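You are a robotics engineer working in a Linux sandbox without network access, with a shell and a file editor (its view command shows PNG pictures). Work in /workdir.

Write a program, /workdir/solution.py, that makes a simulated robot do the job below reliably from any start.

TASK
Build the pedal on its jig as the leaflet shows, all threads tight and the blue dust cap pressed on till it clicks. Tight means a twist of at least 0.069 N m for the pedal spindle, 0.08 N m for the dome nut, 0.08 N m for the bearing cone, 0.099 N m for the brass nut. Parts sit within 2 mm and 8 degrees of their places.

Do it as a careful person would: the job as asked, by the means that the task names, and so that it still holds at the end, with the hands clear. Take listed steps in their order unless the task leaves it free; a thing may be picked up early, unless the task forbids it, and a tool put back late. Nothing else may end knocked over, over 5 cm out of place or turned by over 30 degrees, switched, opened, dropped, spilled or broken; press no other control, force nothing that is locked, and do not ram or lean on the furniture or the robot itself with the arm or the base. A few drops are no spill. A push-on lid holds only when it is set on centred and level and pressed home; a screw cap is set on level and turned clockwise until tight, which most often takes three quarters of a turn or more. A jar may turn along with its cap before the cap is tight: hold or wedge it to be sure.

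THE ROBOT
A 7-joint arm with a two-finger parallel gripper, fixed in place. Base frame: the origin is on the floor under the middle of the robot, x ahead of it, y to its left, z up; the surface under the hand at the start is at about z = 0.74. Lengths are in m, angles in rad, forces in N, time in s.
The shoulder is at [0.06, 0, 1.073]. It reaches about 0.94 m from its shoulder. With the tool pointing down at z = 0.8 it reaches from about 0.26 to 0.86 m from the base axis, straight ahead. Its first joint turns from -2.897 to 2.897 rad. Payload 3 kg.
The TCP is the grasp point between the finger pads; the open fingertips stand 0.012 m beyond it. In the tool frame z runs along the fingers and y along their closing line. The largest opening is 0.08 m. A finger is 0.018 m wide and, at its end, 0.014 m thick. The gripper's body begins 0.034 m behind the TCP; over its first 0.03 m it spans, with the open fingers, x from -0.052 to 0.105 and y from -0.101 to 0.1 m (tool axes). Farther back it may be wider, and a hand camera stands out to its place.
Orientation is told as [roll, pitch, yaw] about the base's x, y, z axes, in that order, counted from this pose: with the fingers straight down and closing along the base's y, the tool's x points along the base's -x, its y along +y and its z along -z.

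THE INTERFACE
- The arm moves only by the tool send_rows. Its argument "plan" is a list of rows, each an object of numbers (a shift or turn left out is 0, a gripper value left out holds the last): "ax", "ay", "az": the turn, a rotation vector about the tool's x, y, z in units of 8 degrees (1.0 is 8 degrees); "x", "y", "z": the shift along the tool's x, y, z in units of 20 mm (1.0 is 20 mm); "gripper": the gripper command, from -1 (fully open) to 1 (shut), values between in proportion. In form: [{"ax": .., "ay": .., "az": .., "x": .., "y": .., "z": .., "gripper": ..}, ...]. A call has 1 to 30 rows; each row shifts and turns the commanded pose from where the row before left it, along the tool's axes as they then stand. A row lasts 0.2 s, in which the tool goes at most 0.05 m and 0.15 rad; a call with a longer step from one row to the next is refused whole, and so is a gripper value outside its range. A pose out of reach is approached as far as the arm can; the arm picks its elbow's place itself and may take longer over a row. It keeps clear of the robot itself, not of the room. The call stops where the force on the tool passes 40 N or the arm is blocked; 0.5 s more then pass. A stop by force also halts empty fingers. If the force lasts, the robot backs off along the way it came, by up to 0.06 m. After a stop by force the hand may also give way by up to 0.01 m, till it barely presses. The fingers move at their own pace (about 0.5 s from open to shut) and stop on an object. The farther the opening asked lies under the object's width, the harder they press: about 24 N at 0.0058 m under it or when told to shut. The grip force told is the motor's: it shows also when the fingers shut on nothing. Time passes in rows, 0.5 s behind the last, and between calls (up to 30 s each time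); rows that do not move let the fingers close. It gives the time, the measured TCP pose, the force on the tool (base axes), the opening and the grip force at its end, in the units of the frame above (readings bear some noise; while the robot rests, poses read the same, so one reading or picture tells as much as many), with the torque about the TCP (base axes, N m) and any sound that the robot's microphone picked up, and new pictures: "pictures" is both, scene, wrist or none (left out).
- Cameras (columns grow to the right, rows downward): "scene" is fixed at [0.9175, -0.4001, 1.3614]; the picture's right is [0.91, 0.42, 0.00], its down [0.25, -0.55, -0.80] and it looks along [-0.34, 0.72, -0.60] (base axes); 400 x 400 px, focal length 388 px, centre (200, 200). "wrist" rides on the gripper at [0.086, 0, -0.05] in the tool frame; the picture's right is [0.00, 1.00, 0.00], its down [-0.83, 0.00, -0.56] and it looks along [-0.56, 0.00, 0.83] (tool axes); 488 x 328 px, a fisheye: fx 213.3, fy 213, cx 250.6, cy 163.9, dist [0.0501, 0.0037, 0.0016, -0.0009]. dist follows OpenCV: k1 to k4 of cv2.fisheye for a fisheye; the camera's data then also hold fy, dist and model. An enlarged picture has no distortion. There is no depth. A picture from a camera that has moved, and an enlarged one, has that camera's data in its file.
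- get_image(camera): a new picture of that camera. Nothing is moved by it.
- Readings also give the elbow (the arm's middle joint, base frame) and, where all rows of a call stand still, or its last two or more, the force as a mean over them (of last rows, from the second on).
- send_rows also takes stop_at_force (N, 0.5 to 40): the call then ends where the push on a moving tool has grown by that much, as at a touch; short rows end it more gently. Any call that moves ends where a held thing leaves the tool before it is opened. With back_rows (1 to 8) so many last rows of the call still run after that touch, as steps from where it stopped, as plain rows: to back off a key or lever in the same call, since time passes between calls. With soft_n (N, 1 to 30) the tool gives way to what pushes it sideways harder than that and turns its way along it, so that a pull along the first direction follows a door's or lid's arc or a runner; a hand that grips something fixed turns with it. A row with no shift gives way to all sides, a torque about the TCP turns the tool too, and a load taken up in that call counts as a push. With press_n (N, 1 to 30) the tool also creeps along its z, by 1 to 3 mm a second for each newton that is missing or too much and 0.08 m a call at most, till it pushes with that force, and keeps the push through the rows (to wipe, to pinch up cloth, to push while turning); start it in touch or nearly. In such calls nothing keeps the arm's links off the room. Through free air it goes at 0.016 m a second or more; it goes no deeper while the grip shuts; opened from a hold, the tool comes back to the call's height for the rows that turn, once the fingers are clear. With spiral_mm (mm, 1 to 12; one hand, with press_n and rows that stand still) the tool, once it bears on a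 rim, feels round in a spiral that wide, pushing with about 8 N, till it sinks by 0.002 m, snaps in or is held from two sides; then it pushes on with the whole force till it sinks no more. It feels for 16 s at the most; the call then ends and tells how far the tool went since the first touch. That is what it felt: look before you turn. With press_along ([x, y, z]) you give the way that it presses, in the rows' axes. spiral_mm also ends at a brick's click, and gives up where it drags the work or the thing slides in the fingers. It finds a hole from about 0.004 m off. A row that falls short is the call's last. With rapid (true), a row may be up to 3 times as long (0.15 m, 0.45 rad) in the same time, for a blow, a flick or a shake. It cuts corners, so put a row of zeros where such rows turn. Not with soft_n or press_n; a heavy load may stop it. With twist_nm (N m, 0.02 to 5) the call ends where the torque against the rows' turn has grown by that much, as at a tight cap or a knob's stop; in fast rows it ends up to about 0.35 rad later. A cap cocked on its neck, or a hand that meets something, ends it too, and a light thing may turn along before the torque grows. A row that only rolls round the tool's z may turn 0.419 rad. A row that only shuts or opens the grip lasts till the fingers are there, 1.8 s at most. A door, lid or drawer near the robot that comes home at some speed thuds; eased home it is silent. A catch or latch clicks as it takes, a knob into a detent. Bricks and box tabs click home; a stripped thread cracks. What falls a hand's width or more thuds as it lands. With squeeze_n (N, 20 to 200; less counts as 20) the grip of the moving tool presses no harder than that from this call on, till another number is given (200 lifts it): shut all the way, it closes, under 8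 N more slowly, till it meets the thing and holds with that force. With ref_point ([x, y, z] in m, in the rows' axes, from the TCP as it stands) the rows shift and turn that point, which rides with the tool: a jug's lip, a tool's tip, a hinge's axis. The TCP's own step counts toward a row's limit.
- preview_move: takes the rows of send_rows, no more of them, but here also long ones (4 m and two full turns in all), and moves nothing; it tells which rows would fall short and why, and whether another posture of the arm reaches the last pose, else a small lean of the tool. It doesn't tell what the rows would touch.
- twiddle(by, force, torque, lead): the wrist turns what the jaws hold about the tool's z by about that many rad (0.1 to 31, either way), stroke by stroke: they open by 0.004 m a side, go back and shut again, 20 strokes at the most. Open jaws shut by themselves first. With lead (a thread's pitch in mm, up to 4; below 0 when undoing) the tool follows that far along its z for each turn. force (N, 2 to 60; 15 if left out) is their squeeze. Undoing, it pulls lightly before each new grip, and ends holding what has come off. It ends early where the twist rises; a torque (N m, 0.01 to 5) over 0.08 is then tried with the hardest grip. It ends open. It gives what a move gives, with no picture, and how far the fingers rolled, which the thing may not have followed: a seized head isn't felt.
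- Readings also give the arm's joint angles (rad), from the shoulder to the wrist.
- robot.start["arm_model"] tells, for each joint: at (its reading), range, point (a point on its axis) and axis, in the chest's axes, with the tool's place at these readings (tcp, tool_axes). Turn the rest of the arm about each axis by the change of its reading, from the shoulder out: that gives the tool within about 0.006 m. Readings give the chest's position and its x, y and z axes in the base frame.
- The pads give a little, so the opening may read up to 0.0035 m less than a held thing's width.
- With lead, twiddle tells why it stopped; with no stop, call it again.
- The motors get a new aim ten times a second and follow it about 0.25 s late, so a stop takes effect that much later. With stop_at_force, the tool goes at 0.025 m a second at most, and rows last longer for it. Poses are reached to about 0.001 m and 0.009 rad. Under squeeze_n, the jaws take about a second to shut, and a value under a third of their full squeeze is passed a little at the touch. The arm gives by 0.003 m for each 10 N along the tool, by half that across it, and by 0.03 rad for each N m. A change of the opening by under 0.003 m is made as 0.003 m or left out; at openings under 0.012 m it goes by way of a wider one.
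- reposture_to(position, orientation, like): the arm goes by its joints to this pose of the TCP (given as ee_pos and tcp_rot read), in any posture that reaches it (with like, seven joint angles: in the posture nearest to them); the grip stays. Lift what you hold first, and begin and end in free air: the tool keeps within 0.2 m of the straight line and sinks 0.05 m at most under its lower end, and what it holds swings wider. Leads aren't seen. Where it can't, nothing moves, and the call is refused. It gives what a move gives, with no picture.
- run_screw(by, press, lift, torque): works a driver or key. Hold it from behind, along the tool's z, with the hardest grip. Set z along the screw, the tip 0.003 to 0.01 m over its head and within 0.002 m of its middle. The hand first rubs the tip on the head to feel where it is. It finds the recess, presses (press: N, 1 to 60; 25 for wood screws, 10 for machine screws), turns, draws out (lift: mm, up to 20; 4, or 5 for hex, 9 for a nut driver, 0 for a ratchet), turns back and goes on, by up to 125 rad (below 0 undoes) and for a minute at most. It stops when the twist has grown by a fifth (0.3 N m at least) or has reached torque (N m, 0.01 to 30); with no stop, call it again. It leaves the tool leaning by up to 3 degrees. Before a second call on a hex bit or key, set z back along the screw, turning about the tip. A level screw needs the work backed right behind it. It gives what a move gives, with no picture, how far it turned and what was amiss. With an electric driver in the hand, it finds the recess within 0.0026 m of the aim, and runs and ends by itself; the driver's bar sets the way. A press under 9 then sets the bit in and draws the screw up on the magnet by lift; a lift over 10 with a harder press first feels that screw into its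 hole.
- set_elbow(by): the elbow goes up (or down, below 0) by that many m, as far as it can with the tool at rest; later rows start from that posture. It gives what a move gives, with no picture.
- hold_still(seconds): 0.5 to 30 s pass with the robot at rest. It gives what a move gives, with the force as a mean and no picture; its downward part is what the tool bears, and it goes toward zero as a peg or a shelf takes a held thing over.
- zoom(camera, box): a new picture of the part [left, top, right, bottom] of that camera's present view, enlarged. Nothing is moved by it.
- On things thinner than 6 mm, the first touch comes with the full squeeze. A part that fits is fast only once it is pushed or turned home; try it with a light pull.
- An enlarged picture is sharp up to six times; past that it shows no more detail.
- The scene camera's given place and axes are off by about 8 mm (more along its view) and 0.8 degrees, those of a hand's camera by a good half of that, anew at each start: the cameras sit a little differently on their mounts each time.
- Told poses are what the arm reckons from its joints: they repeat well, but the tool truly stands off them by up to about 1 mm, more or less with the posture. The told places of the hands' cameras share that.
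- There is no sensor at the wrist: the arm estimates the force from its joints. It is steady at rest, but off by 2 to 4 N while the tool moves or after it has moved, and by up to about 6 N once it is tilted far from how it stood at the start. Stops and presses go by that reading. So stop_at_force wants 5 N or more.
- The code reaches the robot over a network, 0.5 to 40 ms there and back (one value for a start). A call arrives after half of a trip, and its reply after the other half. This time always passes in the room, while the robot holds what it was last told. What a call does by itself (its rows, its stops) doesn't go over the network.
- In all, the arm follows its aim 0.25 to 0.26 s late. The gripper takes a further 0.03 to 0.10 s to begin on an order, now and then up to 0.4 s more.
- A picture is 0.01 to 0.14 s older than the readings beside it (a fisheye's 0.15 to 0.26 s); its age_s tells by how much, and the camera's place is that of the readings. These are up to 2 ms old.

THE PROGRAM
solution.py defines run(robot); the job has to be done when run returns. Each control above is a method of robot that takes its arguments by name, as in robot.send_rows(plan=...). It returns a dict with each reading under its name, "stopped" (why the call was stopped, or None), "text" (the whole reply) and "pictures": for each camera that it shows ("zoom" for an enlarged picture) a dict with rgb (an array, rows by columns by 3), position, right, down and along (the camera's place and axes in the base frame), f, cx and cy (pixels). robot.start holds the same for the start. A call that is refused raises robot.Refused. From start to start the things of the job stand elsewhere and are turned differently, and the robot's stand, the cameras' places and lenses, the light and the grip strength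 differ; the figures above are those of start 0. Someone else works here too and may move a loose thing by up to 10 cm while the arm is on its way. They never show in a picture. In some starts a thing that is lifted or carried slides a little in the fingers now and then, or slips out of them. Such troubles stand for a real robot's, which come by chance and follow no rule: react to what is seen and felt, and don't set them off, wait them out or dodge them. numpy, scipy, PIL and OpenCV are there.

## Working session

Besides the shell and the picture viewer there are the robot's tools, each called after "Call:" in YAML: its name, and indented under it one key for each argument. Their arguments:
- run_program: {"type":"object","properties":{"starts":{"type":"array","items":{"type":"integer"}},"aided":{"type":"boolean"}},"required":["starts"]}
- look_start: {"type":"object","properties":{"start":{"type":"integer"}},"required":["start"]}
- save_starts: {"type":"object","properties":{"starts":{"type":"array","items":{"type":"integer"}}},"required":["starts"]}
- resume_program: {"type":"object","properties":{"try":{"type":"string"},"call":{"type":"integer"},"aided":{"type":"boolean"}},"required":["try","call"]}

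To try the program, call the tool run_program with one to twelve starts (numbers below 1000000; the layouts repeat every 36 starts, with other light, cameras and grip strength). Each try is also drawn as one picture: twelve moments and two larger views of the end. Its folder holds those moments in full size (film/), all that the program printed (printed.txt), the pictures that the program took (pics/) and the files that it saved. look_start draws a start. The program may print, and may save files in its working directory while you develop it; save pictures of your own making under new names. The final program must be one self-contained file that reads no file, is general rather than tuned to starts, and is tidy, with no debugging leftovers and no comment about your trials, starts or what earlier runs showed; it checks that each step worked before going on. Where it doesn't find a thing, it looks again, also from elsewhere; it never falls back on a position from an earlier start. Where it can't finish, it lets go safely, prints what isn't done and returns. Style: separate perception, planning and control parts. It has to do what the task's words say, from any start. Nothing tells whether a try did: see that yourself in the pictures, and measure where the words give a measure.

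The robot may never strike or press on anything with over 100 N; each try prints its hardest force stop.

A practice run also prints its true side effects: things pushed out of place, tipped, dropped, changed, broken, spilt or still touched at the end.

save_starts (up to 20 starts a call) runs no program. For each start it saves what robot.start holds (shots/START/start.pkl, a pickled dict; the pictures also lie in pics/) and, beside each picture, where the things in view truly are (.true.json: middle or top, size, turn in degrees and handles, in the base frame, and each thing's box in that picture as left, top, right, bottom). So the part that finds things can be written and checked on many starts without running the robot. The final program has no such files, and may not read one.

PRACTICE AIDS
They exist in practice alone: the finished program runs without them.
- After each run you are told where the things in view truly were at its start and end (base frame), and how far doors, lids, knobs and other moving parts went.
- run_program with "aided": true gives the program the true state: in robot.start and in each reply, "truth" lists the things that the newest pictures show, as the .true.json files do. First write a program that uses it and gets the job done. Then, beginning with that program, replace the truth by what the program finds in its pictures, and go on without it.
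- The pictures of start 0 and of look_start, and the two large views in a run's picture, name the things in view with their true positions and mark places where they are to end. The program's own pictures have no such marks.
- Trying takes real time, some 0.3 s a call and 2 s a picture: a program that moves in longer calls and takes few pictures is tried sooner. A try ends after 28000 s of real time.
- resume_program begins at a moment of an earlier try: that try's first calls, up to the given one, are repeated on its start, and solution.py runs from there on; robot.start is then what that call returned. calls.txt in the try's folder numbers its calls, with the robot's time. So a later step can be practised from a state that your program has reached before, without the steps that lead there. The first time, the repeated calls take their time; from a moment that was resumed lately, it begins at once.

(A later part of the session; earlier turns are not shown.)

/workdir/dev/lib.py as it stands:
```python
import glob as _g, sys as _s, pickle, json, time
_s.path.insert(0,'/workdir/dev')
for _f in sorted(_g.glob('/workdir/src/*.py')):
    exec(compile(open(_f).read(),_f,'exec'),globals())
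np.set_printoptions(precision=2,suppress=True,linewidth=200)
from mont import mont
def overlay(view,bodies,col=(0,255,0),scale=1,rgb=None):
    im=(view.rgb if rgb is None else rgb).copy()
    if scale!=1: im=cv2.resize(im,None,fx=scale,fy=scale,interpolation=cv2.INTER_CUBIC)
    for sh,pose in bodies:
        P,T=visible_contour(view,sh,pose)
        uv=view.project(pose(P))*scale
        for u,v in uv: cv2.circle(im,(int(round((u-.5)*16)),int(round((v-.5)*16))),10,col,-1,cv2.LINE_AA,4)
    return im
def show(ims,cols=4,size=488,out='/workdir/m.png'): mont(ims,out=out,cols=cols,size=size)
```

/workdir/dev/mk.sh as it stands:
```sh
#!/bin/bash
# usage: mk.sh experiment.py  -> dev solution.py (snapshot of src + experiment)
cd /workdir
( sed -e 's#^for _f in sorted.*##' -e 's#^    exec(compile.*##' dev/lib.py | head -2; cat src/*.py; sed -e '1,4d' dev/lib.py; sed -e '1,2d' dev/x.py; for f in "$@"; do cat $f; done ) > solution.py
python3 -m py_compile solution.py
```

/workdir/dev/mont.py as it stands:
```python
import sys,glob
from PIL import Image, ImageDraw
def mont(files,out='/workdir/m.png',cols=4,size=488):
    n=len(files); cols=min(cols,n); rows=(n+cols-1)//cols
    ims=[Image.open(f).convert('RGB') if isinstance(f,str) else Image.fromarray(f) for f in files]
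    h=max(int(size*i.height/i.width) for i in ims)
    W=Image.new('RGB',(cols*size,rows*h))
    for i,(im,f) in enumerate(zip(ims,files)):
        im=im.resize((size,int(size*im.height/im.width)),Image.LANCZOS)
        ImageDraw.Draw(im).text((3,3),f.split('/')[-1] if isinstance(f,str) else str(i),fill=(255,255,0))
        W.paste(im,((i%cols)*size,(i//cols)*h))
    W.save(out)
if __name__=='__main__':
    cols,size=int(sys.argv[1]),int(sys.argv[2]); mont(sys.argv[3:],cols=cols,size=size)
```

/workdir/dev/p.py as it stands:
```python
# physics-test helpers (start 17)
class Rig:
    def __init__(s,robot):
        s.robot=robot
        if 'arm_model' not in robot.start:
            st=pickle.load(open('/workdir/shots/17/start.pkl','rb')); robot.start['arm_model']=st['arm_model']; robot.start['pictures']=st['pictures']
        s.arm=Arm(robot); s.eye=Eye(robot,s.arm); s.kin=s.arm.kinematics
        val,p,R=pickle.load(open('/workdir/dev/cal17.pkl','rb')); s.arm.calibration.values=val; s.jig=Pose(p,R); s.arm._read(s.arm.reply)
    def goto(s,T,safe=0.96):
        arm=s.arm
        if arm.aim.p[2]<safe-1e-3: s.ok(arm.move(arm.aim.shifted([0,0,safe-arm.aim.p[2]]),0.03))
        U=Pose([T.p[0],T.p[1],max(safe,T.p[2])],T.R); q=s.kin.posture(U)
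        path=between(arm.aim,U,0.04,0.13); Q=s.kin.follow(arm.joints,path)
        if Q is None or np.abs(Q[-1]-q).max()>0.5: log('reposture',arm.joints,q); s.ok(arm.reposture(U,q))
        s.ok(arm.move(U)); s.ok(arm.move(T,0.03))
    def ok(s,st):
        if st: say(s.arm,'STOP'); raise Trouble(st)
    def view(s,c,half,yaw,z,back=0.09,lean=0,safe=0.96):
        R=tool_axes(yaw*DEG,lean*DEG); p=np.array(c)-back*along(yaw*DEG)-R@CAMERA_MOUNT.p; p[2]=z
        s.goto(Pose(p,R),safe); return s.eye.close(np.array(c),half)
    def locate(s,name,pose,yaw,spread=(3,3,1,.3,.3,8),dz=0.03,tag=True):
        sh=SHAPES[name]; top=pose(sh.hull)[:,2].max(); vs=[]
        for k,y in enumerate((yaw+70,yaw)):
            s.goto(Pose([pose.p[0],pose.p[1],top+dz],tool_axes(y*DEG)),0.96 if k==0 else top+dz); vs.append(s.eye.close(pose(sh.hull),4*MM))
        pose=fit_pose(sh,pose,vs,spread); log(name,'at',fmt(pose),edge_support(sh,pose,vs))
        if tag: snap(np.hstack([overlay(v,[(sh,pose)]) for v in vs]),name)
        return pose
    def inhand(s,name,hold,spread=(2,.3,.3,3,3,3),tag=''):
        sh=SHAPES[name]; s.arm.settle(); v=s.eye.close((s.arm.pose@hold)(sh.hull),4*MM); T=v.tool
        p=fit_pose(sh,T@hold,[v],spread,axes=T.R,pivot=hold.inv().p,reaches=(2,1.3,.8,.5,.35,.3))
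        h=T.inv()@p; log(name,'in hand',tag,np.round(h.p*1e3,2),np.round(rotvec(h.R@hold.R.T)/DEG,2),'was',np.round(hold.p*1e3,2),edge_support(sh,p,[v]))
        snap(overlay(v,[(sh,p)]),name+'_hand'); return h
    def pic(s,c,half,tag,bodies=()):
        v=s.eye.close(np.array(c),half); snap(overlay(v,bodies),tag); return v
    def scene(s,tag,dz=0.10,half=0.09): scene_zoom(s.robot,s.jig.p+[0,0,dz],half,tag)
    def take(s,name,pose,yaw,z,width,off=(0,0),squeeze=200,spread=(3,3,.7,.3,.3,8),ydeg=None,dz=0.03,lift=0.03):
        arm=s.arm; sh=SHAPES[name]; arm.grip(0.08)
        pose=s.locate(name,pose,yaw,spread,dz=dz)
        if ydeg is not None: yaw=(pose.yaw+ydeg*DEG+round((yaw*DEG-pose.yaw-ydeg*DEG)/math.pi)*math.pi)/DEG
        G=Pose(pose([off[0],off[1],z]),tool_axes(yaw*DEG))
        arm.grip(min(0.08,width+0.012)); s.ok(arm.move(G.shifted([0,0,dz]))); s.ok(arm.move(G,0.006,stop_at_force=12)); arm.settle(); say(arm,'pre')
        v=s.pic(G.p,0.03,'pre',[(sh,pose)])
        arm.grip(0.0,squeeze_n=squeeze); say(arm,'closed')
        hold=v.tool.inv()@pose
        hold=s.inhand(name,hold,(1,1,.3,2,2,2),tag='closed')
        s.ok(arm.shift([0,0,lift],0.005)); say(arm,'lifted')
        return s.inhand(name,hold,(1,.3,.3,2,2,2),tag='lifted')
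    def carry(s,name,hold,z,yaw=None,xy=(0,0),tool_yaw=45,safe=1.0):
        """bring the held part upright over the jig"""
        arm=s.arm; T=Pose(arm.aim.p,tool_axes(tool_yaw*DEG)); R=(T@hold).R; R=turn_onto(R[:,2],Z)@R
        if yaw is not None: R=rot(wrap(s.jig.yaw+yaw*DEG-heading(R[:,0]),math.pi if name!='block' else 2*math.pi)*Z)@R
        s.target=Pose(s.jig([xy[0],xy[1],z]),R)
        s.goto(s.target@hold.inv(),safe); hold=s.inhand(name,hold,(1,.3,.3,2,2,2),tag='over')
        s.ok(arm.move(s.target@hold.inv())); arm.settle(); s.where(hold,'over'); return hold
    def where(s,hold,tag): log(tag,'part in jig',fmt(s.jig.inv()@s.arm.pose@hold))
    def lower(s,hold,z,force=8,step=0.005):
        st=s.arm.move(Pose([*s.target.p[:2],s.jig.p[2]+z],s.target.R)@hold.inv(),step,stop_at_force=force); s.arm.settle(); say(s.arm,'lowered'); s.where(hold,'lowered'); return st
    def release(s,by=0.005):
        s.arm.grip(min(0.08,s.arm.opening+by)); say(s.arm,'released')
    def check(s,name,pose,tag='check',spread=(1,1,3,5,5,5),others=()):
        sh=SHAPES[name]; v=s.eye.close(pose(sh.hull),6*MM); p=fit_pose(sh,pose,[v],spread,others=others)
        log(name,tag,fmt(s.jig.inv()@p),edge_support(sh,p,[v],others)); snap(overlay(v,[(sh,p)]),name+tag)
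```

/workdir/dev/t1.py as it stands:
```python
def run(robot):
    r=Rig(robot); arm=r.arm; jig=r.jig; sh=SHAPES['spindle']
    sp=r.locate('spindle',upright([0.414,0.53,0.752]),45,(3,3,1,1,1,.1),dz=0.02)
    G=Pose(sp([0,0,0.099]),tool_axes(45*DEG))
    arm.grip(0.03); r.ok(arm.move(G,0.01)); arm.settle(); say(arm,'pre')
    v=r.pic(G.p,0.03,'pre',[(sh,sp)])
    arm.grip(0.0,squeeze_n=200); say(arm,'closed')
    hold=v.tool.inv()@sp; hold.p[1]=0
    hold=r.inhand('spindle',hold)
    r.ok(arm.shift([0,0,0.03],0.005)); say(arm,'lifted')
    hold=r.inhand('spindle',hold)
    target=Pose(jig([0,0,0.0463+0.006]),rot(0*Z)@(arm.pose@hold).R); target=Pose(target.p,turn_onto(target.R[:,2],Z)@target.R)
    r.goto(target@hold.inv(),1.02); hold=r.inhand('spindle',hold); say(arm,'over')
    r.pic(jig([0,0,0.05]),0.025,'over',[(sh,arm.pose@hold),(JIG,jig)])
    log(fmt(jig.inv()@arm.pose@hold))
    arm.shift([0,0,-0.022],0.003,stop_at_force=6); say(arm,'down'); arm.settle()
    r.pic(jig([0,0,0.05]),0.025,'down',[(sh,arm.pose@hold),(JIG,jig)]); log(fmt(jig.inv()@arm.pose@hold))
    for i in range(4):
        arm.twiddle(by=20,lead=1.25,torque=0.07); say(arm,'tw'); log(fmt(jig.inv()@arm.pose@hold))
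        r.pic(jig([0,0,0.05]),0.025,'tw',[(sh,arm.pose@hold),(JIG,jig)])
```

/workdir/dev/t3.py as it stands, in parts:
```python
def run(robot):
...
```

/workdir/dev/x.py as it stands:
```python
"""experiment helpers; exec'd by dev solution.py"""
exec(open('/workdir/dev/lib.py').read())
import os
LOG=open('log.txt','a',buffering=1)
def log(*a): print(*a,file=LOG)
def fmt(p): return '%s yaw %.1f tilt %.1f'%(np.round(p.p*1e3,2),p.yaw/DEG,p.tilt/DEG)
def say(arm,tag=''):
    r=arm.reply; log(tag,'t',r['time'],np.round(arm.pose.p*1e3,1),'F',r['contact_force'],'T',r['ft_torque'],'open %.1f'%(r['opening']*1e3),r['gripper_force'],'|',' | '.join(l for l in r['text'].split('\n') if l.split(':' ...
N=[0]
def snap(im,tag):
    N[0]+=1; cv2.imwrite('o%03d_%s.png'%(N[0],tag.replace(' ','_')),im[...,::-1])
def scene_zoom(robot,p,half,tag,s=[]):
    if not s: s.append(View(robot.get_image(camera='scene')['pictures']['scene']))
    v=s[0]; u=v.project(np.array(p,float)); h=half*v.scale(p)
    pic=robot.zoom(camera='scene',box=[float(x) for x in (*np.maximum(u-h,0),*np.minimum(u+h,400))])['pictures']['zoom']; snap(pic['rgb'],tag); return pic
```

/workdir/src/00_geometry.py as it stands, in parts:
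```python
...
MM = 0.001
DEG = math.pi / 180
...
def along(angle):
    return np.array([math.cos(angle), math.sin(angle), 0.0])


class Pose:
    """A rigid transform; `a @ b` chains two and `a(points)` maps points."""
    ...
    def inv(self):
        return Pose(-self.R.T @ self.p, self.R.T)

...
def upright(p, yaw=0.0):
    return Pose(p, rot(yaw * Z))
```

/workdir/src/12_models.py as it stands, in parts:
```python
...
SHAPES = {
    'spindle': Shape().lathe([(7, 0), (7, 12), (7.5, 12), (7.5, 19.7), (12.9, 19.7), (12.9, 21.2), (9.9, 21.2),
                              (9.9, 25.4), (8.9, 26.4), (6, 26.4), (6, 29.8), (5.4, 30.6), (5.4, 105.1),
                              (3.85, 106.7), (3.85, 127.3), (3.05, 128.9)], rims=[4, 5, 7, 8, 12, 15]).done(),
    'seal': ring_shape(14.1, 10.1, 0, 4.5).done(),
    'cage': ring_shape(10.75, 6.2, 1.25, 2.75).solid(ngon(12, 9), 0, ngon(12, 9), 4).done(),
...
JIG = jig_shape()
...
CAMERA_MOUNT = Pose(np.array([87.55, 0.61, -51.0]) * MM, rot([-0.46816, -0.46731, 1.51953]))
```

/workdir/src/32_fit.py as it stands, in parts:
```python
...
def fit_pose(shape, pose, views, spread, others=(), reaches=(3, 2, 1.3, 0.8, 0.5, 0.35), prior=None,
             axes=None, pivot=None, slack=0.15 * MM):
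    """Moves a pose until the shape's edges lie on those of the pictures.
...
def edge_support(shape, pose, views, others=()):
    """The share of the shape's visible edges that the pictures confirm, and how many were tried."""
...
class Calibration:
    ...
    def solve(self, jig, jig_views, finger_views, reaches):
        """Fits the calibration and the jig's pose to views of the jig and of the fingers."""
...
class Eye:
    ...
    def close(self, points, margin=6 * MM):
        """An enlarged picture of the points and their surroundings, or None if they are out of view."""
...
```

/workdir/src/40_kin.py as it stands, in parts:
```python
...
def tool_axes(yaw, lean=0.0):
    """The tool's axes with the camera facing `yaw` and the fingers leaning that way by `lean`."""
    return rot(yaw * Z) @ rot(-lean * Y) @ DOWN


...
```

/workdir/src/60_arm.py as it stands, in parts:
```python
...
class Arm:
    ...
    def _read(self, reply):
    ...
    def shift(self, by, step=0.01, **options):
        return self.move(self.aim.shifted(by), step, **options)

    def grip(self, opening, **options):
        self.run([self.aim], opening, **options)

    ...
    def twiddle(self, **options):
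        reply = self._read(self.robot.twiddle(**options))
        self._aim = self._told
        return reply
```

Call:
resume_program:
  try: "012_start17"
  call: 187

```text
start 17: the program crashed; ended at 431 s after 70 calls; force stops 0; side effects: none; picture: runs/014_start17/film.png
truly, at the start (base frame, m): red seal ring middle [0.272, 0.425, 0.766], turned -49.0 degrees; ball cage middle [0.312, 0.38, 0.764], turned -49.0 degrees; ball cage middle [0.352, 0.335, 0.764], turned -49.0 degrees; rod plate middle [0.535, 0.25, 0.783], turned 57.0 degrees; pedal barrel middle [0.471, 0.467, 0.785], turned -49.0 degrees; rubber block middle [0.468, 0.342, 0.775], turned -144.0 degrees; amber reflector middle [0.67, 0.257, 0.779], turned -45.0 degrees; rubber block middle [0.622, 0.046, 0.775], turned -105.0 degrees; amber reflector middle [0.711, 0.216, 0.779], turned -45.0 degrees; cup plate middle [0.351, 0.415, 0.767], turned -49.0 degrees; cone washer middle [0.668, 0.173, 0.763], turned -45.0 degrees; pedal spindle middle [0.414, 0.53, 0.816], turned -49.0 degrees; dome nut middle [0.817, 0.24, 0.756], turned -150.0 degrees; dome nut middle [0.689, 0.337, 0.746], turned -163.0 degrees; bearing cone middle [0.627, 0.214, 0.766], turned -45.0 degrees; brass nut middle [0.709, 0.132, 0.763], turned -45.0 degrees
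truly, at the end (base frame, m): ball cage middle [0.352, 0.335, 0.764], turned -49.0 degrees; rod plate middle [0.577, 0.349, 0.843], turned 134.0 degrees; pedal barrel middle [0.577, 0.35, 0.842], turned -47.0 degrees; rubber block middle [0.6, 0.326, 0.842], turned -45.0 degrees; amber reflector middle [0.67, 0.257, 0.779], turned -45.0 degrees; rubber block middle [0.609, 0.092, 0.794], turned -123.0 degrees; amber reflector middle [0.711, 0.216, 0.779], turned -45.0 degrees; cup plate middle [0.351, 0.415, 0.767], turned -49.0 degrees; cone washer middle [0.668, 0.173, 0.763], turned -45.0 degrees; pedal spindle middle [0.576, 0.35, 0.839], turned -33.0 degrees; dome nut middle [0.817, 0.24, 0.756], turned -150.0 degrees; dome nut middle [0.689, 0.337, 0.746], turned -163.0 degrees; bearing cone middle [0.627, 0.214, 0.766], turned -45.0 degrees; brass nut middle [0.709, 0.132, 0.763], turned -45.0 degrees; blue dust cap middle [0.659, 0.378, 0.754], turned -74.0 degrees; rubber parts board middle [0.697, 0.202, 0.753], turned -45.0 degrees
Traceback (most recent call last):
  File "solution.py", line 947, in run
    hold=r.carry('block',hold,0.150,yaw=seat.yaw/DEG,xy=seat.p[:2],tool_yaw=ty,safe=1.03)
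  File "solution.py", line 927, in carry
    s.goto(s.target@hold.inv(),safe); hold=s.inhand(name,hold,(1,.3,.3,2,2,2),tag='over')
    ~~~~~~^^^^^^^^^^^^^^^^^^^^^^^^^^
  File "solution.py", line 889, in goto
    s.ok(arm.move(U)); s.ok(arm.move(T,0.03))
    ~~~~^^^^^^^^^^^^^
  File "solution.py", line 891, in ok
    if st: say(s.arm,'STOP'); raise Trouble(st)
                              ^^^^^^^^^^^^^^^^^
<run_path>.Trouble: stopped in row 4: the held thing left the tool; the commanded pose is now the measured one
```

```bash
cd /workdir; cat > dev/l.sh <<'E'
#!/bin/bash
# log + montage of the newest run
d=$(ls -d /workdir/runs/* | tail -1); cd $d; sed -e 's/np.float64//g' -e 's/ | mean force[^|]*//' -e 's/\(0\.[0-9][0-9]\)[0-9]\{6,\}/\1/g' -e 's/; the commanded pose.*//' -e 's/T \[[^]]*\] //' log.txt | grep -v "${3:-^\$}" | cut -c1-200; tail -1 calls.txt; python3 /workdir/dev/mont.py ${1:-6} ${2:-320} o*.png
E
chmod +x dev/l.sh; dev/l.sh
```

```text
reposture [ 0.99  0.38 -0.43  1.9   0.19  0.9  -1.28] [ 0.6   0.34 -0.    1.91 -0.    0.89  0.6 ]
rod plate [-0.54 -0.46 60.39] yaw 0.1 tilt 0.1
block at [470.6  343.63 739.45] yaw -144.3 tilt 0.1 ((0.64), 624)
pre t 384.3 [470.6 343.5 803.6] F [0.8, 0.7, -0.2] open 37.9 0.1
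closed t 385.2 [470.7 343.6 803.9] F [0.8, 0.6, 0.9] open 24.8 37.0
block in hand closed [-0.7  -0.05 64.63] [ 0.27  0.21 -0.23] was [-0.17  0.02 64.24] ((0.66), 290)
lifted t 388.8 [470.8 343.2 853.6] F [1.7, 0.2, -1.7] open 24.8 36.9 | 
block in hand lifted [-0.81 -0.07 64.77] [0.01 0.13 0.16] was [-0.7  -0.05 64.63] ((0.65), 290)
block in hand over [-0.86 -0.05 64.8 ] [-0.04 -0.06  0.11] was [-0.81 -0.07 64.77] ((0.67), 290)
over part in jig [ 29.6   -0.52 150.18] yaw -0.0 tilt 0.2
lowered t 403.8 [597.8 327.9 871.8] F [1.7, -0.2, -0.2] open 24.8 37.3
lowered part in jig [29.46 -0.79 67.19] yaw -0.0 tilt 0.2
released t 404.7 [597.8 327.9 871.8] F [1.8, -0.1, 0.2] open 29.9 0.0
block check [29.89 -0.82 66.95] yaw -0.0 tilt 0.4 ((0.66), 293)
block at [622.33  49.76 739.54] yaw -105.4 tilt 0.1 ((0.63), 624)
pre t 422.7 [621.1  49.2 804.8] F [0.3, 0.9, 0.4] open 38.1 0.1
closed t 423.7 [621.1  49.2 804.9] F [1.1, 0.7, 0.7] open 24.5 37.1
block in hand closed [-1.24 -0.41 65.17] [ 0.45  0.05 -1.14] was [-0.67 -1.02 65.02] ((0.69), 278)
lifted t 427.2 [621.5  49.1 854.1] F [0.1, -0.7, -0.7] open 24.5 37.8 | 
block in hand lifted [-1.35 -0.32 65.26] [-0.07 -0.   -0.07] was [-1.24 -0.41 65.17] ((0.69), 278)
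STOP t 431.2 [ 605.6  122.4 1030.8] F [0.2, 0.0, -1.0] open 0.0 27.1 | heard: thud, thud | stopped in row 4: the held thing left the tool
257 431.2 s send_rows
```

View /workdir/m.png

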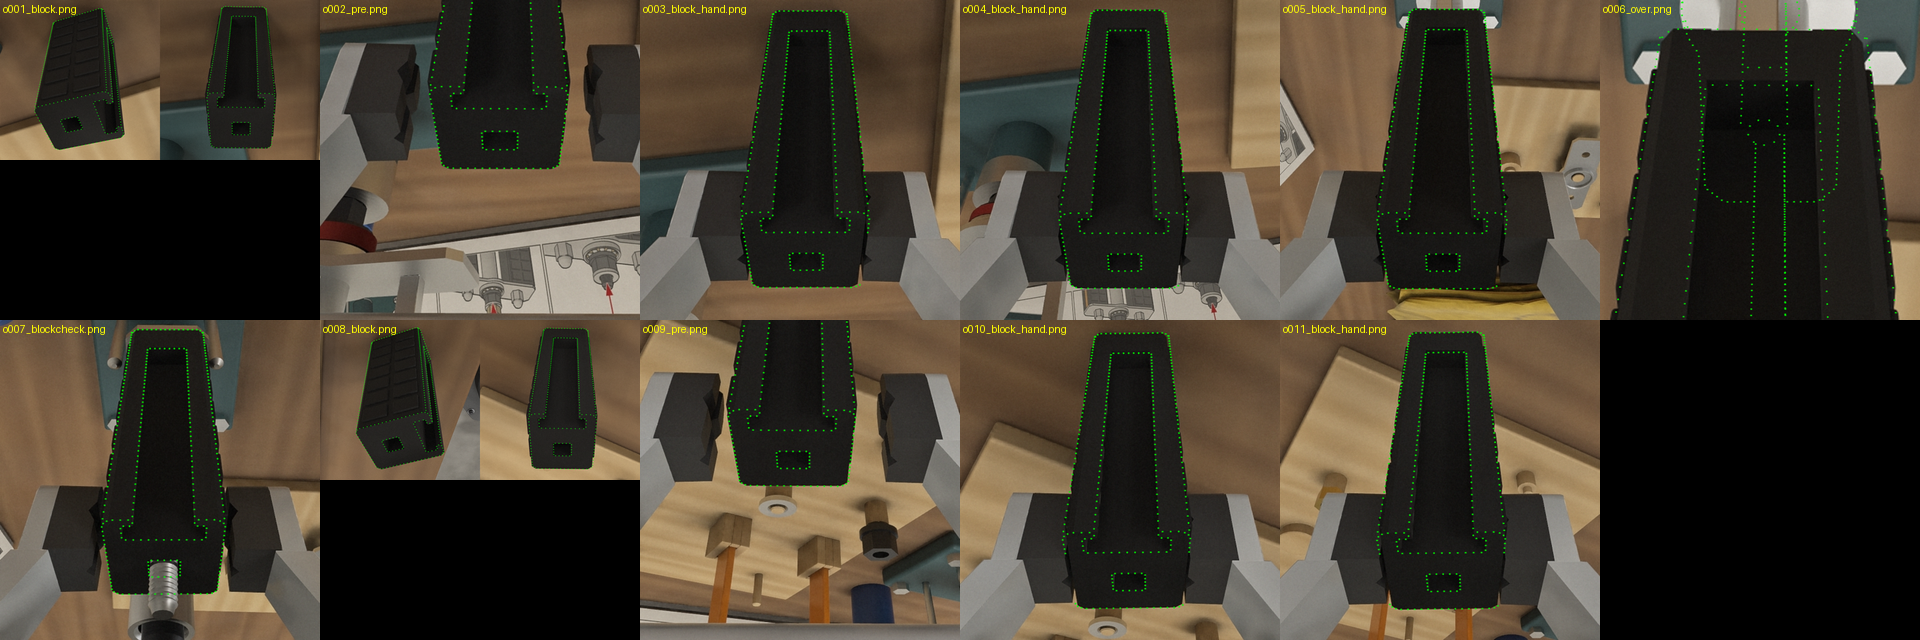

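```bash
cd /workdir
python3 - <<'E'
s=open('/workdir/dev/p.py').read()
s=s.replace("val,p,R=pickle.load(open('/workdir/dev/cal17.pkl','rb')); s.arm.calibration.values=val; s.jig=Pose(p,R); s.arm._read(s.arm.reply)",
"""if not os.path.exists(CAL): s.calibrate()
        val,p,R=pickle.load(open(CAL,'rb')); s.arm.calibration.values=val; s.jig=Pose(p,R); s.arm._read(s.arm.reply)
    def calibrate(s):
        arm,eye=s.arm,s.eye; jig=upright([0.5764,0.3496,0.740],-45*DEG); JV=[];FV=[]
        for k,(yaw,lean,back,z) in enumerate([(45,0,.12,.95),(45,20,.19,.91),(100,0,.1,.89),(150,0,.1,.87),(45,0,.09,.87),(-10,0,.1,.89),(-60,0,.1,.87)]):
            R=tool_axes(yaw*DEG,lean*DEG); p=jig.p-back*along(yaw*DEG)-R@CAMERA_MOUNT.p; p[2]=z
            s.goto(Pose(p,R),0.9); JV.append(eye.close(jig(JIG.hull),2*MM))
            if k in (0,1,2):
                w=(0.08,0.02,0.05)[k]; arm.grip(w)
                for q in ((1,-1) if w>0.03 else (0,)): FV.append(eye.close(arm.pose([0,q*(w/2+0.006),0]),0.022))
                arm.grip(0.08)
        jig=arm.calibration.solve(jig,JV,FV,(5,4,3,2,1.5,1,.7,.5,.35,.3)); log(fmt(jig),arm.calibration.values*1e3,edge_support(JIG,jig,JV))
        pickle.dump((arm.calibration.values,jig.p,jig.R),open(CAL,'wb'))""")
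s=s.replace("class Rig:","CAL='/workdir/dev/cal53.pkl'\nclass Rig:").replace("shots/17/start.pkl","shots/53/start.pkl")
s=s.replace("dz=0.03,tag=True):","dz=0.03,tag=True,dyaw=70):").replace("(yaw+70,yaw)","(yaw+dyaw,yaw)")
s=s.replace("dz=0.03,lift=0.03):","dz=0.03,lift=0.03,dyaw=70,period=180):").replace("spread,dz=dz)","spread,dz=dz,dyaw=dyaw)")
s=s.replace("round((yaw*DEG-pose.yaw-ydeg*DEG)/math.pi)*math.pi)","round((yaw*DEG-pose.yaw-ydeg*DEG)/(period*DEG))*period*DEG)")
s=s.replace("hold=v.tool.inv()@pose\n        hold=s.inhand(name,hold,(1,1,.3,2,2,2),tag='closed')","hold=v.tool.inv()@pose; hold.p[1]=0\n        hold=s.inhand(name,hold,(.3,1,.05,2,2,2),tag='closed')")
s=s.replace("(1,.3,.3,2,2,2)","(1,.3,.05,2,2,2)")
open('/workdir/dev/p.py','w').write(s)
t1=open('/workdir/dev/t1.py').read(); t2=open('/workdir/dev/t2.py').read(); t3=open('/workdir/dev/t3.py').read()
t1=t1[:t1.index('    for i in range(4)')].replace('def run','def s1')+'''    for i in range(4):
        t=time.time(); arm.twiddle(by=20,lead=1.2,torque=0.085); say(arm,'tw %.0f'%(time.time()-t))
        if 'rose' in arm.reply['text']: break
'''
def body(t): return t.split('\n',2)[2]
open('/workdir/dev/t4.py','w').write(t1.replace('def s1','def run')+body(t2)+body(t3))
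E
dev/mk.sh dev/p.py dev/t4.py
```

```text
(no output)
```

Call:
save_starts:
  starts: [53]

```text
shots/53: start.pkl, pics/000_scene.true.json, pics/000_wrist.true.json
```

Call:
run_program:
  starts: [53]

```text
start 53: the program crashed; ended at 498 s after 329 calls; force stops 0; side effects: pedal rod plate is still touched; pedal block is still touched; picture: runs/016_start53/film.png
truly, at the start (base frame, m): red seal ring middle [0.272, 0.425, 0.766], turned -49.0 degrees; ball cage middle [0.312, 0.38, 0.764], turned -49.0 degrees; ball cage middle [0.352, 0.335, 0.764], turned -49.0 degrees; rod plate middle [0.535, 0.25, 0.783], turned 57.0 degrees; pedal barrel middle [0.471, 0.467, 0.785], turned -49.0 degrees; rubber block middle [0.468, 0.342, 0.775], turned -144.0 degrees; amber reflector middle [0.67, 0.257, 0.779], turned -45.0 degrees; rubber block middle [0.622, 0.046, 0.775], turned -105.0 degrees; amber reflector middle [0.711, 0.216, 0.779], turned -45.0 degrees; cup plate middle [0.351, 0.415, 0.767], turned -49.0 degrees; cone washer middle [0.668, 0.173, 0.763], turned -45.0 degrees; pedal spindle middle [0.414, 0.53, 0.816], turned -49.0 degrees; dome nut middle [0.817, 0.24, 0.756], turned -150.0 degrees; dome nut middle [0.689, 0.337, 0.746], turned -163.0 degrees; bearing cone middle [0.627, 0.214, 0.766], turned -45.0 degrees; brass nut middle [0.709, 0.132, 0.763], turned -45.0 degrees
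truly, at the end (base frame, m): ball cage middle [0.352, 0.335, 0.764], turned -49.0 degrees; rod plate middle [0.576, 0.35, 0.843], turned 133.0 degrees; rubber block middle [0.599, 0.326, 0.842], turned -47.0 degrees; amber reflector middle [0.67, 0.257, 0.779], turned -45.0 degrees; amber reflector middle [0.711, 0.216, 0.779], turned -45.0 degrees; cup plate middle [0.351, 0.415, 0.767], turned -49.0 degrees; cone washer middle [0.668, 0.173, 0.763], turned -45.0 degrees; dome nut middle [0.817, 0.24, 0.756], turned -150.0 degrees; dome nut middle [0.689, 0.337, 0.746], turned -163.0 degrees; bearing cone middle [0.627, 0.214, 0.766], turned -45.0 degrees; brass nut middle [0.709, 0.132, 0.763], turned -45.0 degrees; blue dust cap middle [0.659, 0.378, 0.754], turned -74.0 degrees; rubber parts board middle [0.697, 0.202, 0.753], turned -45.0 degrees; pedal leaflet middle [0.753, 0.53, 0.873], turned -35.0 degrees; steel parts board middle [0.383, 0.442, 0.754], turned -49.0 degrees
Traceback (most recent call last):
  File "solution.py", line 1006, in run
    hold=r.take('reflector',upright(p,-45*DEG),-45,0.061,0.016,ydeg=0,spread=(2,2,.5,2,2,5),lift=0.04)
  File "solution.py", line 928, in take
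    arm.grip(min(0.08,width+0.012)); s.ok(arm.move(G.shifted([0,0,dz]))); s.ok(arm.move(G,0.006,stop_at_force=12)); arm.settle(); say(arm,'pre')
                                                                          ~~~~^^^^^^^^^^^^^^^^^^^^^^^^^^^^^^^^^^^^
  File "solution.py", line 904, in ok
    if st: say(s.arm,'STOP'); raise Trouble(st)
                              ^^^^^^^^^^^^^^^^^
<run_path>.Trouble: stopped in row 5: the force on the tool changed by as much as was asked; the commanded pose now lies on the row's line, as far along as the tool got
```

```bash
cd /workdir; dev/l.sh 8 240 '^pre\|^lifted\|^closed\|^released\|^repos'
```

```text
[577.34 349.92 740.26] yaw -45.0 tilt 0.0 [-0.06 -0.31  0.13  1.22  4.47 -8.62 -0.16 -0.69 -1.14 -1.46 -0.43] ((0.81), 2064)
spindle at [415.25 531.07 752.18] yaw -0.0 tilt 0.2 ((0.83), 629)
spindle in hand  [-0.6  -0.22 99.77] [ 0.05  0.26 -0.04] was [ 0.02  0.   99.81] ((0.77), 268)
spindle in hand  [-0.36 -0.2  99.68] [-0.03  0.04  0.05] was [-0.6  -0.22 99.77] ((0.81), 267)
spindle in hand  [-0.57 -0.07 99.7 ] [-0.08 -0.06  0.01] was [-0.36 -0.2  99.68] ((0.77), 267)
over t 66.5 [576.8 350.5 892.4] F [0.7, 0.2, -3.0] open 11.0 41.6
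[-0.94  0.62 52.4 ] yaw 45.0 tilt 0.2
down t 68.3 [577.4 350.  881.2] F [-0.5, 0.3, -0.5] open 11.0 41.7 | stopped in row 6: the force on the tool changed by as much as was asked
[-0.21  0.57 41.16] yaw 45.0 tilt 0.1
tw 91 t 131.6 [577.2 350.4 877.7] F [0.4, -0.1, -1.7] open 19.0 0.1| fingers rolled: 18.151 | strokes: 7
tw 66 t 191.4 [576.9 350.  875.6] F [0.9, 0.8, -1.1] open 18.6 0.1| fingers rolled: 15.708 | strokes: 6
tw 34 t 222.8 [576.6 349.2 874.7] F [1.0, 0.3, -1.8] open 18.6 0.0| fingers rolled: 3.229 | strokes: 4 | stopped: the twist at the wrist rose to the torque asked for
seal at [273.32 425.72 764.43] yaw -0.0 tilt 0.1 ((0.91), 416)
seal in hand closed [ 0.48 -0.01  9.87] [-0.15 -0.02 -0.  ] was [0.33 0.   9.86] ((0.83), 168)
seal in hand lifted [ 0.56 -0.03  9.87] [-0.03  0.16 -0.01] was [ 0.48 -0.01  9.87] ((0.80), 169)
seal in hand over [ 0.57 -0.03  9.87] [-0.08  0.07 -0.01] was [ 0.56 -0.03  9.87] ((0.77), 168)
over part in jig [ -0.64  -0.31 170.4 ] yaw 45.0 tilt 0.1
lowered t 258.6 [578.1 350.5 874.1] F [0.1, 0.5, -2.0] open 27.4 19.8
lowered part in jig [  0.19   0.42 123.99] yaw 45.1 tilt 0.1
after t 261.1 [578.1 350.6 874.2] F [0.2, 0.5, -2.1] open 32.3 0.1
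seal check [ 0.2   0.07 55.72] yaw 0.0 tilt 0.2 ((0.90), 183)
cage at [312.8  380.24 763.06] yaw -0.0 tilt 0.7 ((0.81), 219)
cage in hand closed [ 0.62 -0.05 10.8 ] [0.53 0.24 0.02] was [ 0.17  0.   10.81] ((0.91), 76)
cage in hand lifted [ 0.91 -0.06 10.77] [0.18 0.63 0.01] was [ 0.62 -0.05 10.8 ] ((0.83), 76)
cage in hand over [ 0.78 -0.   10.76] [-0.24 -0.6   0.  ] was [ 0.91 -0.06 10.77] ((0.82), 73)
over part in jig [ -0.97   0.36 171.05] yaw 45.0 tilt 0.2
lowered t 297.1 [577.3 350.5 874.8] F [0.3, 1.1, -1.3] open 21.0 20.2
lowered part in jig [ -0.43  -0.53 123.74] yaw 44.9 tilt 0.3
after t 299.6 [577.3 350.5 874.8] F [0.3, 1.5, -1.2] open 25.9 0.0
cage check [-0.33 -1.89 63.53] yaw 0.0 tilt 0.2 ((0.92), 97)
rod plate at [535.65 250.3  740.16] yaw 57.4 tilt 0.0 ((0.79), 1171)
rod plate in hand closed [-0.36  0.06 71.65] [-0.07  0.08 -0.05] was [-0.21  0.   71.63] ((0.89), 558)
rod plate in hand lifted [-0.42  0.05 71.66] [0.02 0.11 0.02] was [-0.36  0.06 71.65] ((0.88), 558)
rod plate in hand over [-0.38  0.03 71.67] [0.01 0.18 0.02] was [-0.42  0.05 71.66] ((0.89), 558)
over part in jig [ -0.03   0.21 168.03] yaw -179.9 tilt 0.1
lowered t 336.9 [577.3 350.2 872.6] F [-0.3, -0.3, 1.7] open 65.8 42.6
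lowered part in jig [-0.29  0.82 60.68] yaw -179.9 tilt 0.2
rod plate check [-0.3   0.91 60.24] yaw 0.1 tilt 0.1 ((0.90), 564)
barrel at [471.85 466.89 750.83] yaw 0.0 tilt 0.0 ((0.72), 350)
barrel in hand closed [ 0.32  0.67 65.58] [-0.68 -0.41 -0.01] was [ 0.75  0.   65.58] ((0.80), 137)
barrel in hand lifted [ 0.41  0.58 65.58] [ 0.1  -0.04  0.02] was [ 0.32  0.67 65.58] ((0.88), 137)
barrel in hand over [ 0.44  0.5  65.59] [ 0.06  0.07 -0.01] was [ 0.41  0.58 65.58] ((0.88), 137)
over part in jig [ -0.58   1.26 168.7 ] yaw 45.1 tilt 0.1
lowered t 378.0 [577.2 350.5 873.4] F [-1.5, -2.8, 1.1] open 16.0 42.5
lowered part in jig [ 0.31  0.25 67.54] yaw 45.0 tilt 0.1
barrel check [ 0.03  0.47 67.63] yaw -0.0 tilt 0.1 ((0.83), 158)
rod plate [-0.1   0.61 60.55] yaw 0.1 tilt 0.0
block at [471.05 343.99 740.21] yaw -144.3 tilt 0.2 ((0.68), 624)
block in hand closed [-0.5  -0.56 63.93] [ 0.49 -0.59  0.24] was [-0.03  0.   63.93] ((0.63), 295)
block in hand lifted [-0.43 -0.48 63.92] [-0.   -0.05 -0.23] was [-0.5  -0.56 63.93] ((0.62), 291)
block in hand over [-0.56 -0.46 63.92] [-0.06  0.02  0.28] was [-0.43 -0.48 63.92] ((0.63), 295)
over part in jig [ 29.29   1.9  149.69] yaw 0.1 tilt 0.3
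lowered t 426.0 [599.  330.1 947.7] F [1.8, 0.1, -3.1] open 25.0 41.8
lowered part in jig [ 30.11   1.19 143.49] yaw 0.1 tilt 0.2
block check [30.19  0.68 66.73] yaw 1.5 tilt 0.4 ((0.60), 294)
block at [622.97  49.68 740.05] yaw -105.4 tilt 0.1 ((0.65), 624)
block in hand closed [ 0.21 -0.63 63.87] [ 0.55 -0.24  0.34] was [ 0.29  0.   63.87] ((0.66), 301)
block in hand lifted [ 0.3  -0.65 63.87] [ 0.04 -0.05  0.02] was [ 0.21 -0.63 63.87] ((0.65), 302)
block in hand over [ 0.26 -0.57 63.87] [-0.06 -0.   -0.  ] was [ 0.3  -0.65 63.87] ((0.64), 300)
over part in jig [-30.44   0.75 149.48] yaw 179.9 tilt 0.1
lowered t 465.8 [557.1 371.5 871.6] F [1.2, -0.2, 0.8] open 25.0 41.9
lowered part in jig [-29.97   0.96  67.43] yaw 179.9 tilt 0.1
block check [-30.3    1.13  66.86] yaw -179.9 tilt 0.2 ((0.67), 277)
block [30.98 -1.52 67.99] yaw -1.8 tilt 0.6
reflector at [670.27 256.12 749.85] yaw -46.5 tilt 0.2 ((0.73), 278)
STOP t 497.5 [670.8 255.7 826.6] F [1.3, -0.6, 0.5] open 27.7 0.0 | stopped in row 5: the force on the tool changed by as much as was asked
329 497.5 s send_rows
```

```bash
cd /workdir; tail -32 runs/016_start53/calls.txt | tr '\n' ';'; cat > dev/t5.py <<'E'
def run(robot):
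    r=Rig(robot); arm=r.arm; jig=r.jig
    sp=jig@Pose([0,0,0.0344]); O=[(SHAPES['spindle'],sp),(SHAPES['barrel'],jig@Pose([0,0,0.0674]))]
    rp=jig@upright([0,0,0.0603],-1.8*DEG); B=[rp@upright([side*0.03,0,0.007],0 if side>0 else math.pi) for side in (1,-1)]
    for k,(p,ty) in enumerate((([0.6703,0.2561,0.750],135),([0.711,0.216,0.750],-45))):
        vs=[r.view(B[k]([0,0,0.06]),0.025,y,0.93) for y in ((60,135) if k==0 else (30,-45))]
        b=fit_pose(SHAPES['block'],B[k],vs,(1,1,.5,1,1,5),O); log('block',fmt(jig.inv()@b)); snap(np.hstack([overlay(v,[(SHAPES['block'],b)]) for v in vs]),'blk')
        hold=r.take('reflector',upright(p,135*DEG),135,0.061,0.016,ydeg=0,spread=(2,2,.5,2,2,5),lift=0.04,dyaw=-50,dz=0.12)
        seat=jig.inv()@b@Pose([0.01335,0,0.0698])
        hold=r.carry('reflector',hold,seat.p[2]+0.003,yaw=seat.yaw/DEG,xy=seat.p[:2],tool_yaw=ty,safe=1.0)
        log('slot',fmt(seat))
        v=r.pic(jig(seat.p),0.015,'over',[(SHAPES['reflector'],arm.pose@hold),(SHAPES['block'],b)]); r.where(hold,'seen')
        st=r.lower(hold,seat.p[2]-0.048,8,0.003); r.pic(jig(seat.p),0.025,'low'); r.where(hold,'seen')
        if st and (jig.inv()@arm.pose@hold).p[2]>seat.p[2]-0.01:
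            arm.run([arm.aim]*3,press_n=8,spiral_mm=3); say(arm,'spiral'); r.pic(jig(seat.p),0.025,'spiral'); r.where(hold,'seen')
            arm._aim=arm._told; arm.shift([0,0,-0.04],0.003,stop_at_force=8); say(arm,'on')
        r.release(); r.check('reflector',b@Pose([0.01335,0,0.0112]),others=O)
        r.ok(arm.shift([0,0,0.06]))
    r.scene('refl',0.1,0.07)
    vs=[r.view(jig([0,0,0.14]),0.04,y,0.93) for y in (-20,45)]
    rp=fit_pose(SHAPES['rod plate'],rp,vs,(1,1,.3,1,1,4),O+[(SHAPES['block'],b) for b in B]); log('rod plate',fmt(jig.inv()@rp)); snap(np.hstack([overlay(v,[(SHAPES['rod plate'],rp)]) for v in vs]),'rp')
    hold=r.take('cup plate',upright([0.351,0.415,0.764],-49*DEG),-49,0.0105,0.034,ydeg=0,spread=(3,3,.5,.5,.5,5),dz=0.13)
    seat=jig.inv()@rp; top=jig.inv()(rp([0,0,0.08]))
    hold=r.carry('cup plate',hold,0.167,yaw=seat.yaw/DEG,xy=top[:2],tool_yaw=-45)
    r.lower(hold,0.135,12,0.003); r.pic(jig([0,0,.14]),0.045,'low')
    r.release(); r.check('cup plate',rp@Pose([0,0,0.077]),others=O)
    r.ok(arm.shift([0,0,0.06])); r.scene('cup',0.12,0.07)
E
dev/mk.sh dev/p.py dev/t5.py
```

```text
298 460.8 s zoom;299 464.8 s send_rows;300 465.8 s hold_still;301 466.7 s send_rows;302 467.7 s hold_still;303 467.7 s zoom;304 469.5 s send_rows;305 469.5 s zoom;306 470.2 s send_rows;307 473.8 s send_rows;308 474.5 s send_rows;309 475.5 s hold_still;310 475.5 s zoom;311 476.4 s send_rows;312 479.0 s reposture_to;313 479.8 s send_rows;314 480.5 s send_rows;315 481.5 s hold_still;316 481.5 s zoom;317 482.7 s send_rows;318 483.6 s send_rows;319 487.2 s send_rows;320 488.7 s send_rows;321 489.7 s hold_still;322 489.7 s zoom;323 492.2 s send_rows;324 493.0 s send_rows;325 494.0 s hold_still;326 494.0 s zoom;327 495.2 s send_rows;328 495.9 s send_rows;329 497.5 s send_rows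;
```

Call:
resume_program:
  try: "016_start53"
  call: 304

```text
start 53: the program ran to its end; ended at 623 s after 141 calls; force stops 0; side effects: none; picture: runs/017_start53/film.png
truly, at the start (base frame, m): red seal ring middle [0.272, 0.425, 0.766], turned -49.0 degrees; ball cage middle [0.312, 0.38, 0.764], turned -49.0 degrees; ball cage middle [0.352, 0.335, 0.764], turned -49.0 degrees; rod plate middle [0.535, 0.25, 0.783], turned 57.0 degrees; pedal barrel middle [0.471, 0.467, 0.785], turned -49.0 degrees; rubber block middle [0.468, 0.342, 0.775], turned -144.0 degrees; amber reflector middle [0.67, 0.257, 0.779], turned -45.0 degrees; rubber block middle [0.622, 0.046, 0.775], turned -105.0 degrees; amber reflector middle [0.711, 0.216, 0.779], turned -45.0 degrees; cup plate middle [0.351, 0.415, 0.767], turned -49.0 degrees; cone washer middle [0.668, 0.173, 0.763], turned -45.0 degrees; pedal spindle middle [0.414, 0.53, 0.816], turned -49.0 degrees; dome nut middle [0.817, 0.24, 0.756], turned -150.0 degrees; dome nut middle [0.689, 0.337, 0.746], turned -163.0 degrees; bearing cone middle [0.627, 0.214, 0.766], turned -45.0 degrees; brass nut middle [0.709, 0.132, 0.763], turned -45.0 degrees
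truly, at the end (base frame, m): red seal ring middle [0.576, 0.35, 0.798], turned -57.0 degrees; ball cage middle [0.352, 0.335, 0.764], turned -49.0 degrees; rod plate middle [0.576, 0.35, 0.843], turned 134.0 degrees; pedal barrel middle [0.576, 0.351, 0.842], turned -43.0 degrees; rubber block middle [0.6, 0.326, 0.842], turned -46.0 degrees; amber reflector middle [0.607, 0.319, 0.846], turned -47.0 degrees; rubber block middle [0.553, 0.375, 0.842], turned 135.0 degrees; amber reflector middle [0.546, 0.381, 0.846], turned 136.0 degrees; cup plate middle [0.576, 0.35, 0.88], turned -46.0 degrees; cone washer middle [0.668, 0.173, 0.763], turned -45.0 degrees; pedal spindle middle [0.576, 0.35, 0.839], turned -37.0 degrees; dome nut middle [0.817, 0.24, 0.756], turned -150.0 degrees; dome nut middle [0.689, 0.337, 0.746], turned -163.0 degrees; bearing cone middle [0.627, 0.214, 0.766], turned -45.0 degrees; brass nut middle [0.709, 0.132, 0.763], turned -45.0 degrees; blue dust cap middle [0.659, 0.378, 0.754], turned -74.0 degrees
```

```bash
cd /workdir; dev/l.sh 7 280 '^pre\|^lifted\|^released\|^repos'
```

```text
block [30.09 -0.8  67.15] yaw -1.6 tilt 0.1
reflector at [670.58 256.06 749.58] yaw 137.8 tilt 0.4 ((0.74), 282)
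closed t 500.3 [670.3 256.7 810.6] F [1.8, 0.9, -1.0] open 15.0 42.4
reflector in hand closed [-0.69  0.24 60.91] [-0.21 -0.7   1.61] was [ 0.55  0.   60.91] ((0.63), 91)
reflector in hand lifted [-0.98  0.25 60.92] [-0.03  0.13  1.42] was [-0.69  0.24 60.91] ((0.91), 91)
reflector in hand over [-0.63  0.02 60.85] [ 0.2  -1.93  0.03] was [-0.98  0.25 60.92] ((0.79), 93)
over part in jig [ 43.02  -0.67 139.94] yaw 178.2 tilt 0.3
slot [ 43.37  -1.08 136.96] yaw -1.6 tilt 0.1
seen part in jig [ 43.1   -0.46 139.9 ] yaw 178.2 tilt 0.4
lowered t 515.4 [606.  319.6 910.9] F [0.7, 0.5, -0.6] open 15.0 42.0
lowered part in jig [ 43.3   -0.78 109.83] yaw 178.2 tilt 0.3
seen part in jig [ 43.18  -0.44 109.77] yaw 178.2 tilt 0.4
reflector check [42.42 -2.36 76.62] yaw -3.5 tilt 0.5 ((0.72), 159)
block [-30.76   0.43  67.32] yaw -179.6 tilt 0.3
reflector at [711.67 214.63 749.86] yaw 138.1 tilt 0.5 ((0.75), 283)
closed t 551.0 [711.3 215.5 811.6] F [0.7, -0.2, -0.9] open 15.0 42.1
reflector in hand closed [-0.43  0.58 61.78] [-0.38 -1.24  2.89] was [ 1.34  0.   61.77] ((0.68), 93)
reflector in hand lifted [-0.41  0.58 61.78] [ 0.    0.8  -0.05] was [-0.43  0.58 61.78] ((0.94), 92)
reflector in hand over [-0.13  0.39 61.74] [ 0.16 -1.48 -0.17] was [-0.41  0.58 61.78] ((0.78), 94)
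over part in jig [-44.11   0.43 140.35] yaw 0.4 tilt 0.3
slot [-43.92   0.69 137.15] yaw -179.6 tilt 0.3
seen part in jig [-44.09   0.48 140.3 ] yaw 0.4 tilt 0.3
lowered t 571.0 [548.  380.9 891.4] F [0.7, 0.7, -1.7] open 15.0 42.1
lowered part in jig [-43.78   0.69  89.43] yaw 0.4 tilt 0.3
seen part in jig [-43.48   0.35  89.27] yaw 0.4 tilt 0.3
reflector check [-42.25  -0.87  75.79] yaw -179.3 tilt 0.2 ((0.68), 119)
rod plate [-0.37  0.25 60.47] yaw -1.4 tilt 0.1
cup plate at [352.24 414.85 764.02] yaw -48.5 tilt 0.1 ((0.68), 715)
closed t 603.8 [352.8 413.9 774.5] F [-0.4, 0.7, -2.5] open 32.8 41.5
cup plate in hand closed [ 0.9  -0.01 10.74] [ 0.16 -0.32  0.02] was [ 1.09  0.   10.74] ((0.84), 313)
cup plate in hand lifted [ 0.89 -0.01 10.73] [-0.03  0.23 -0.02] was [ 0.9  -0.01 10.74] ((0.85), 313)
cup plate in hand over [ 0.9  -0.02 10.73] [-0.01  0.02 -0.01] was [ 0.89 -0.01 10.73] ((0.88), 313)
over part in jig [  0.45  -0.83 167.04] yaw -1.2 tilt 0.1
lowered t 619.1 [578.1 349.  888.1] F [1.5, -0.2, 1.3] open 32.8 42.1
lowered part in jig [  0.29  -0.1  137.13] yaw -1.2 tilt 0.1
cup plate check [  0.04  -0.43 136.8 ] yaw -1.3 tilt 0.0 ((0.84), 303)
445 622.9 s zoom
```

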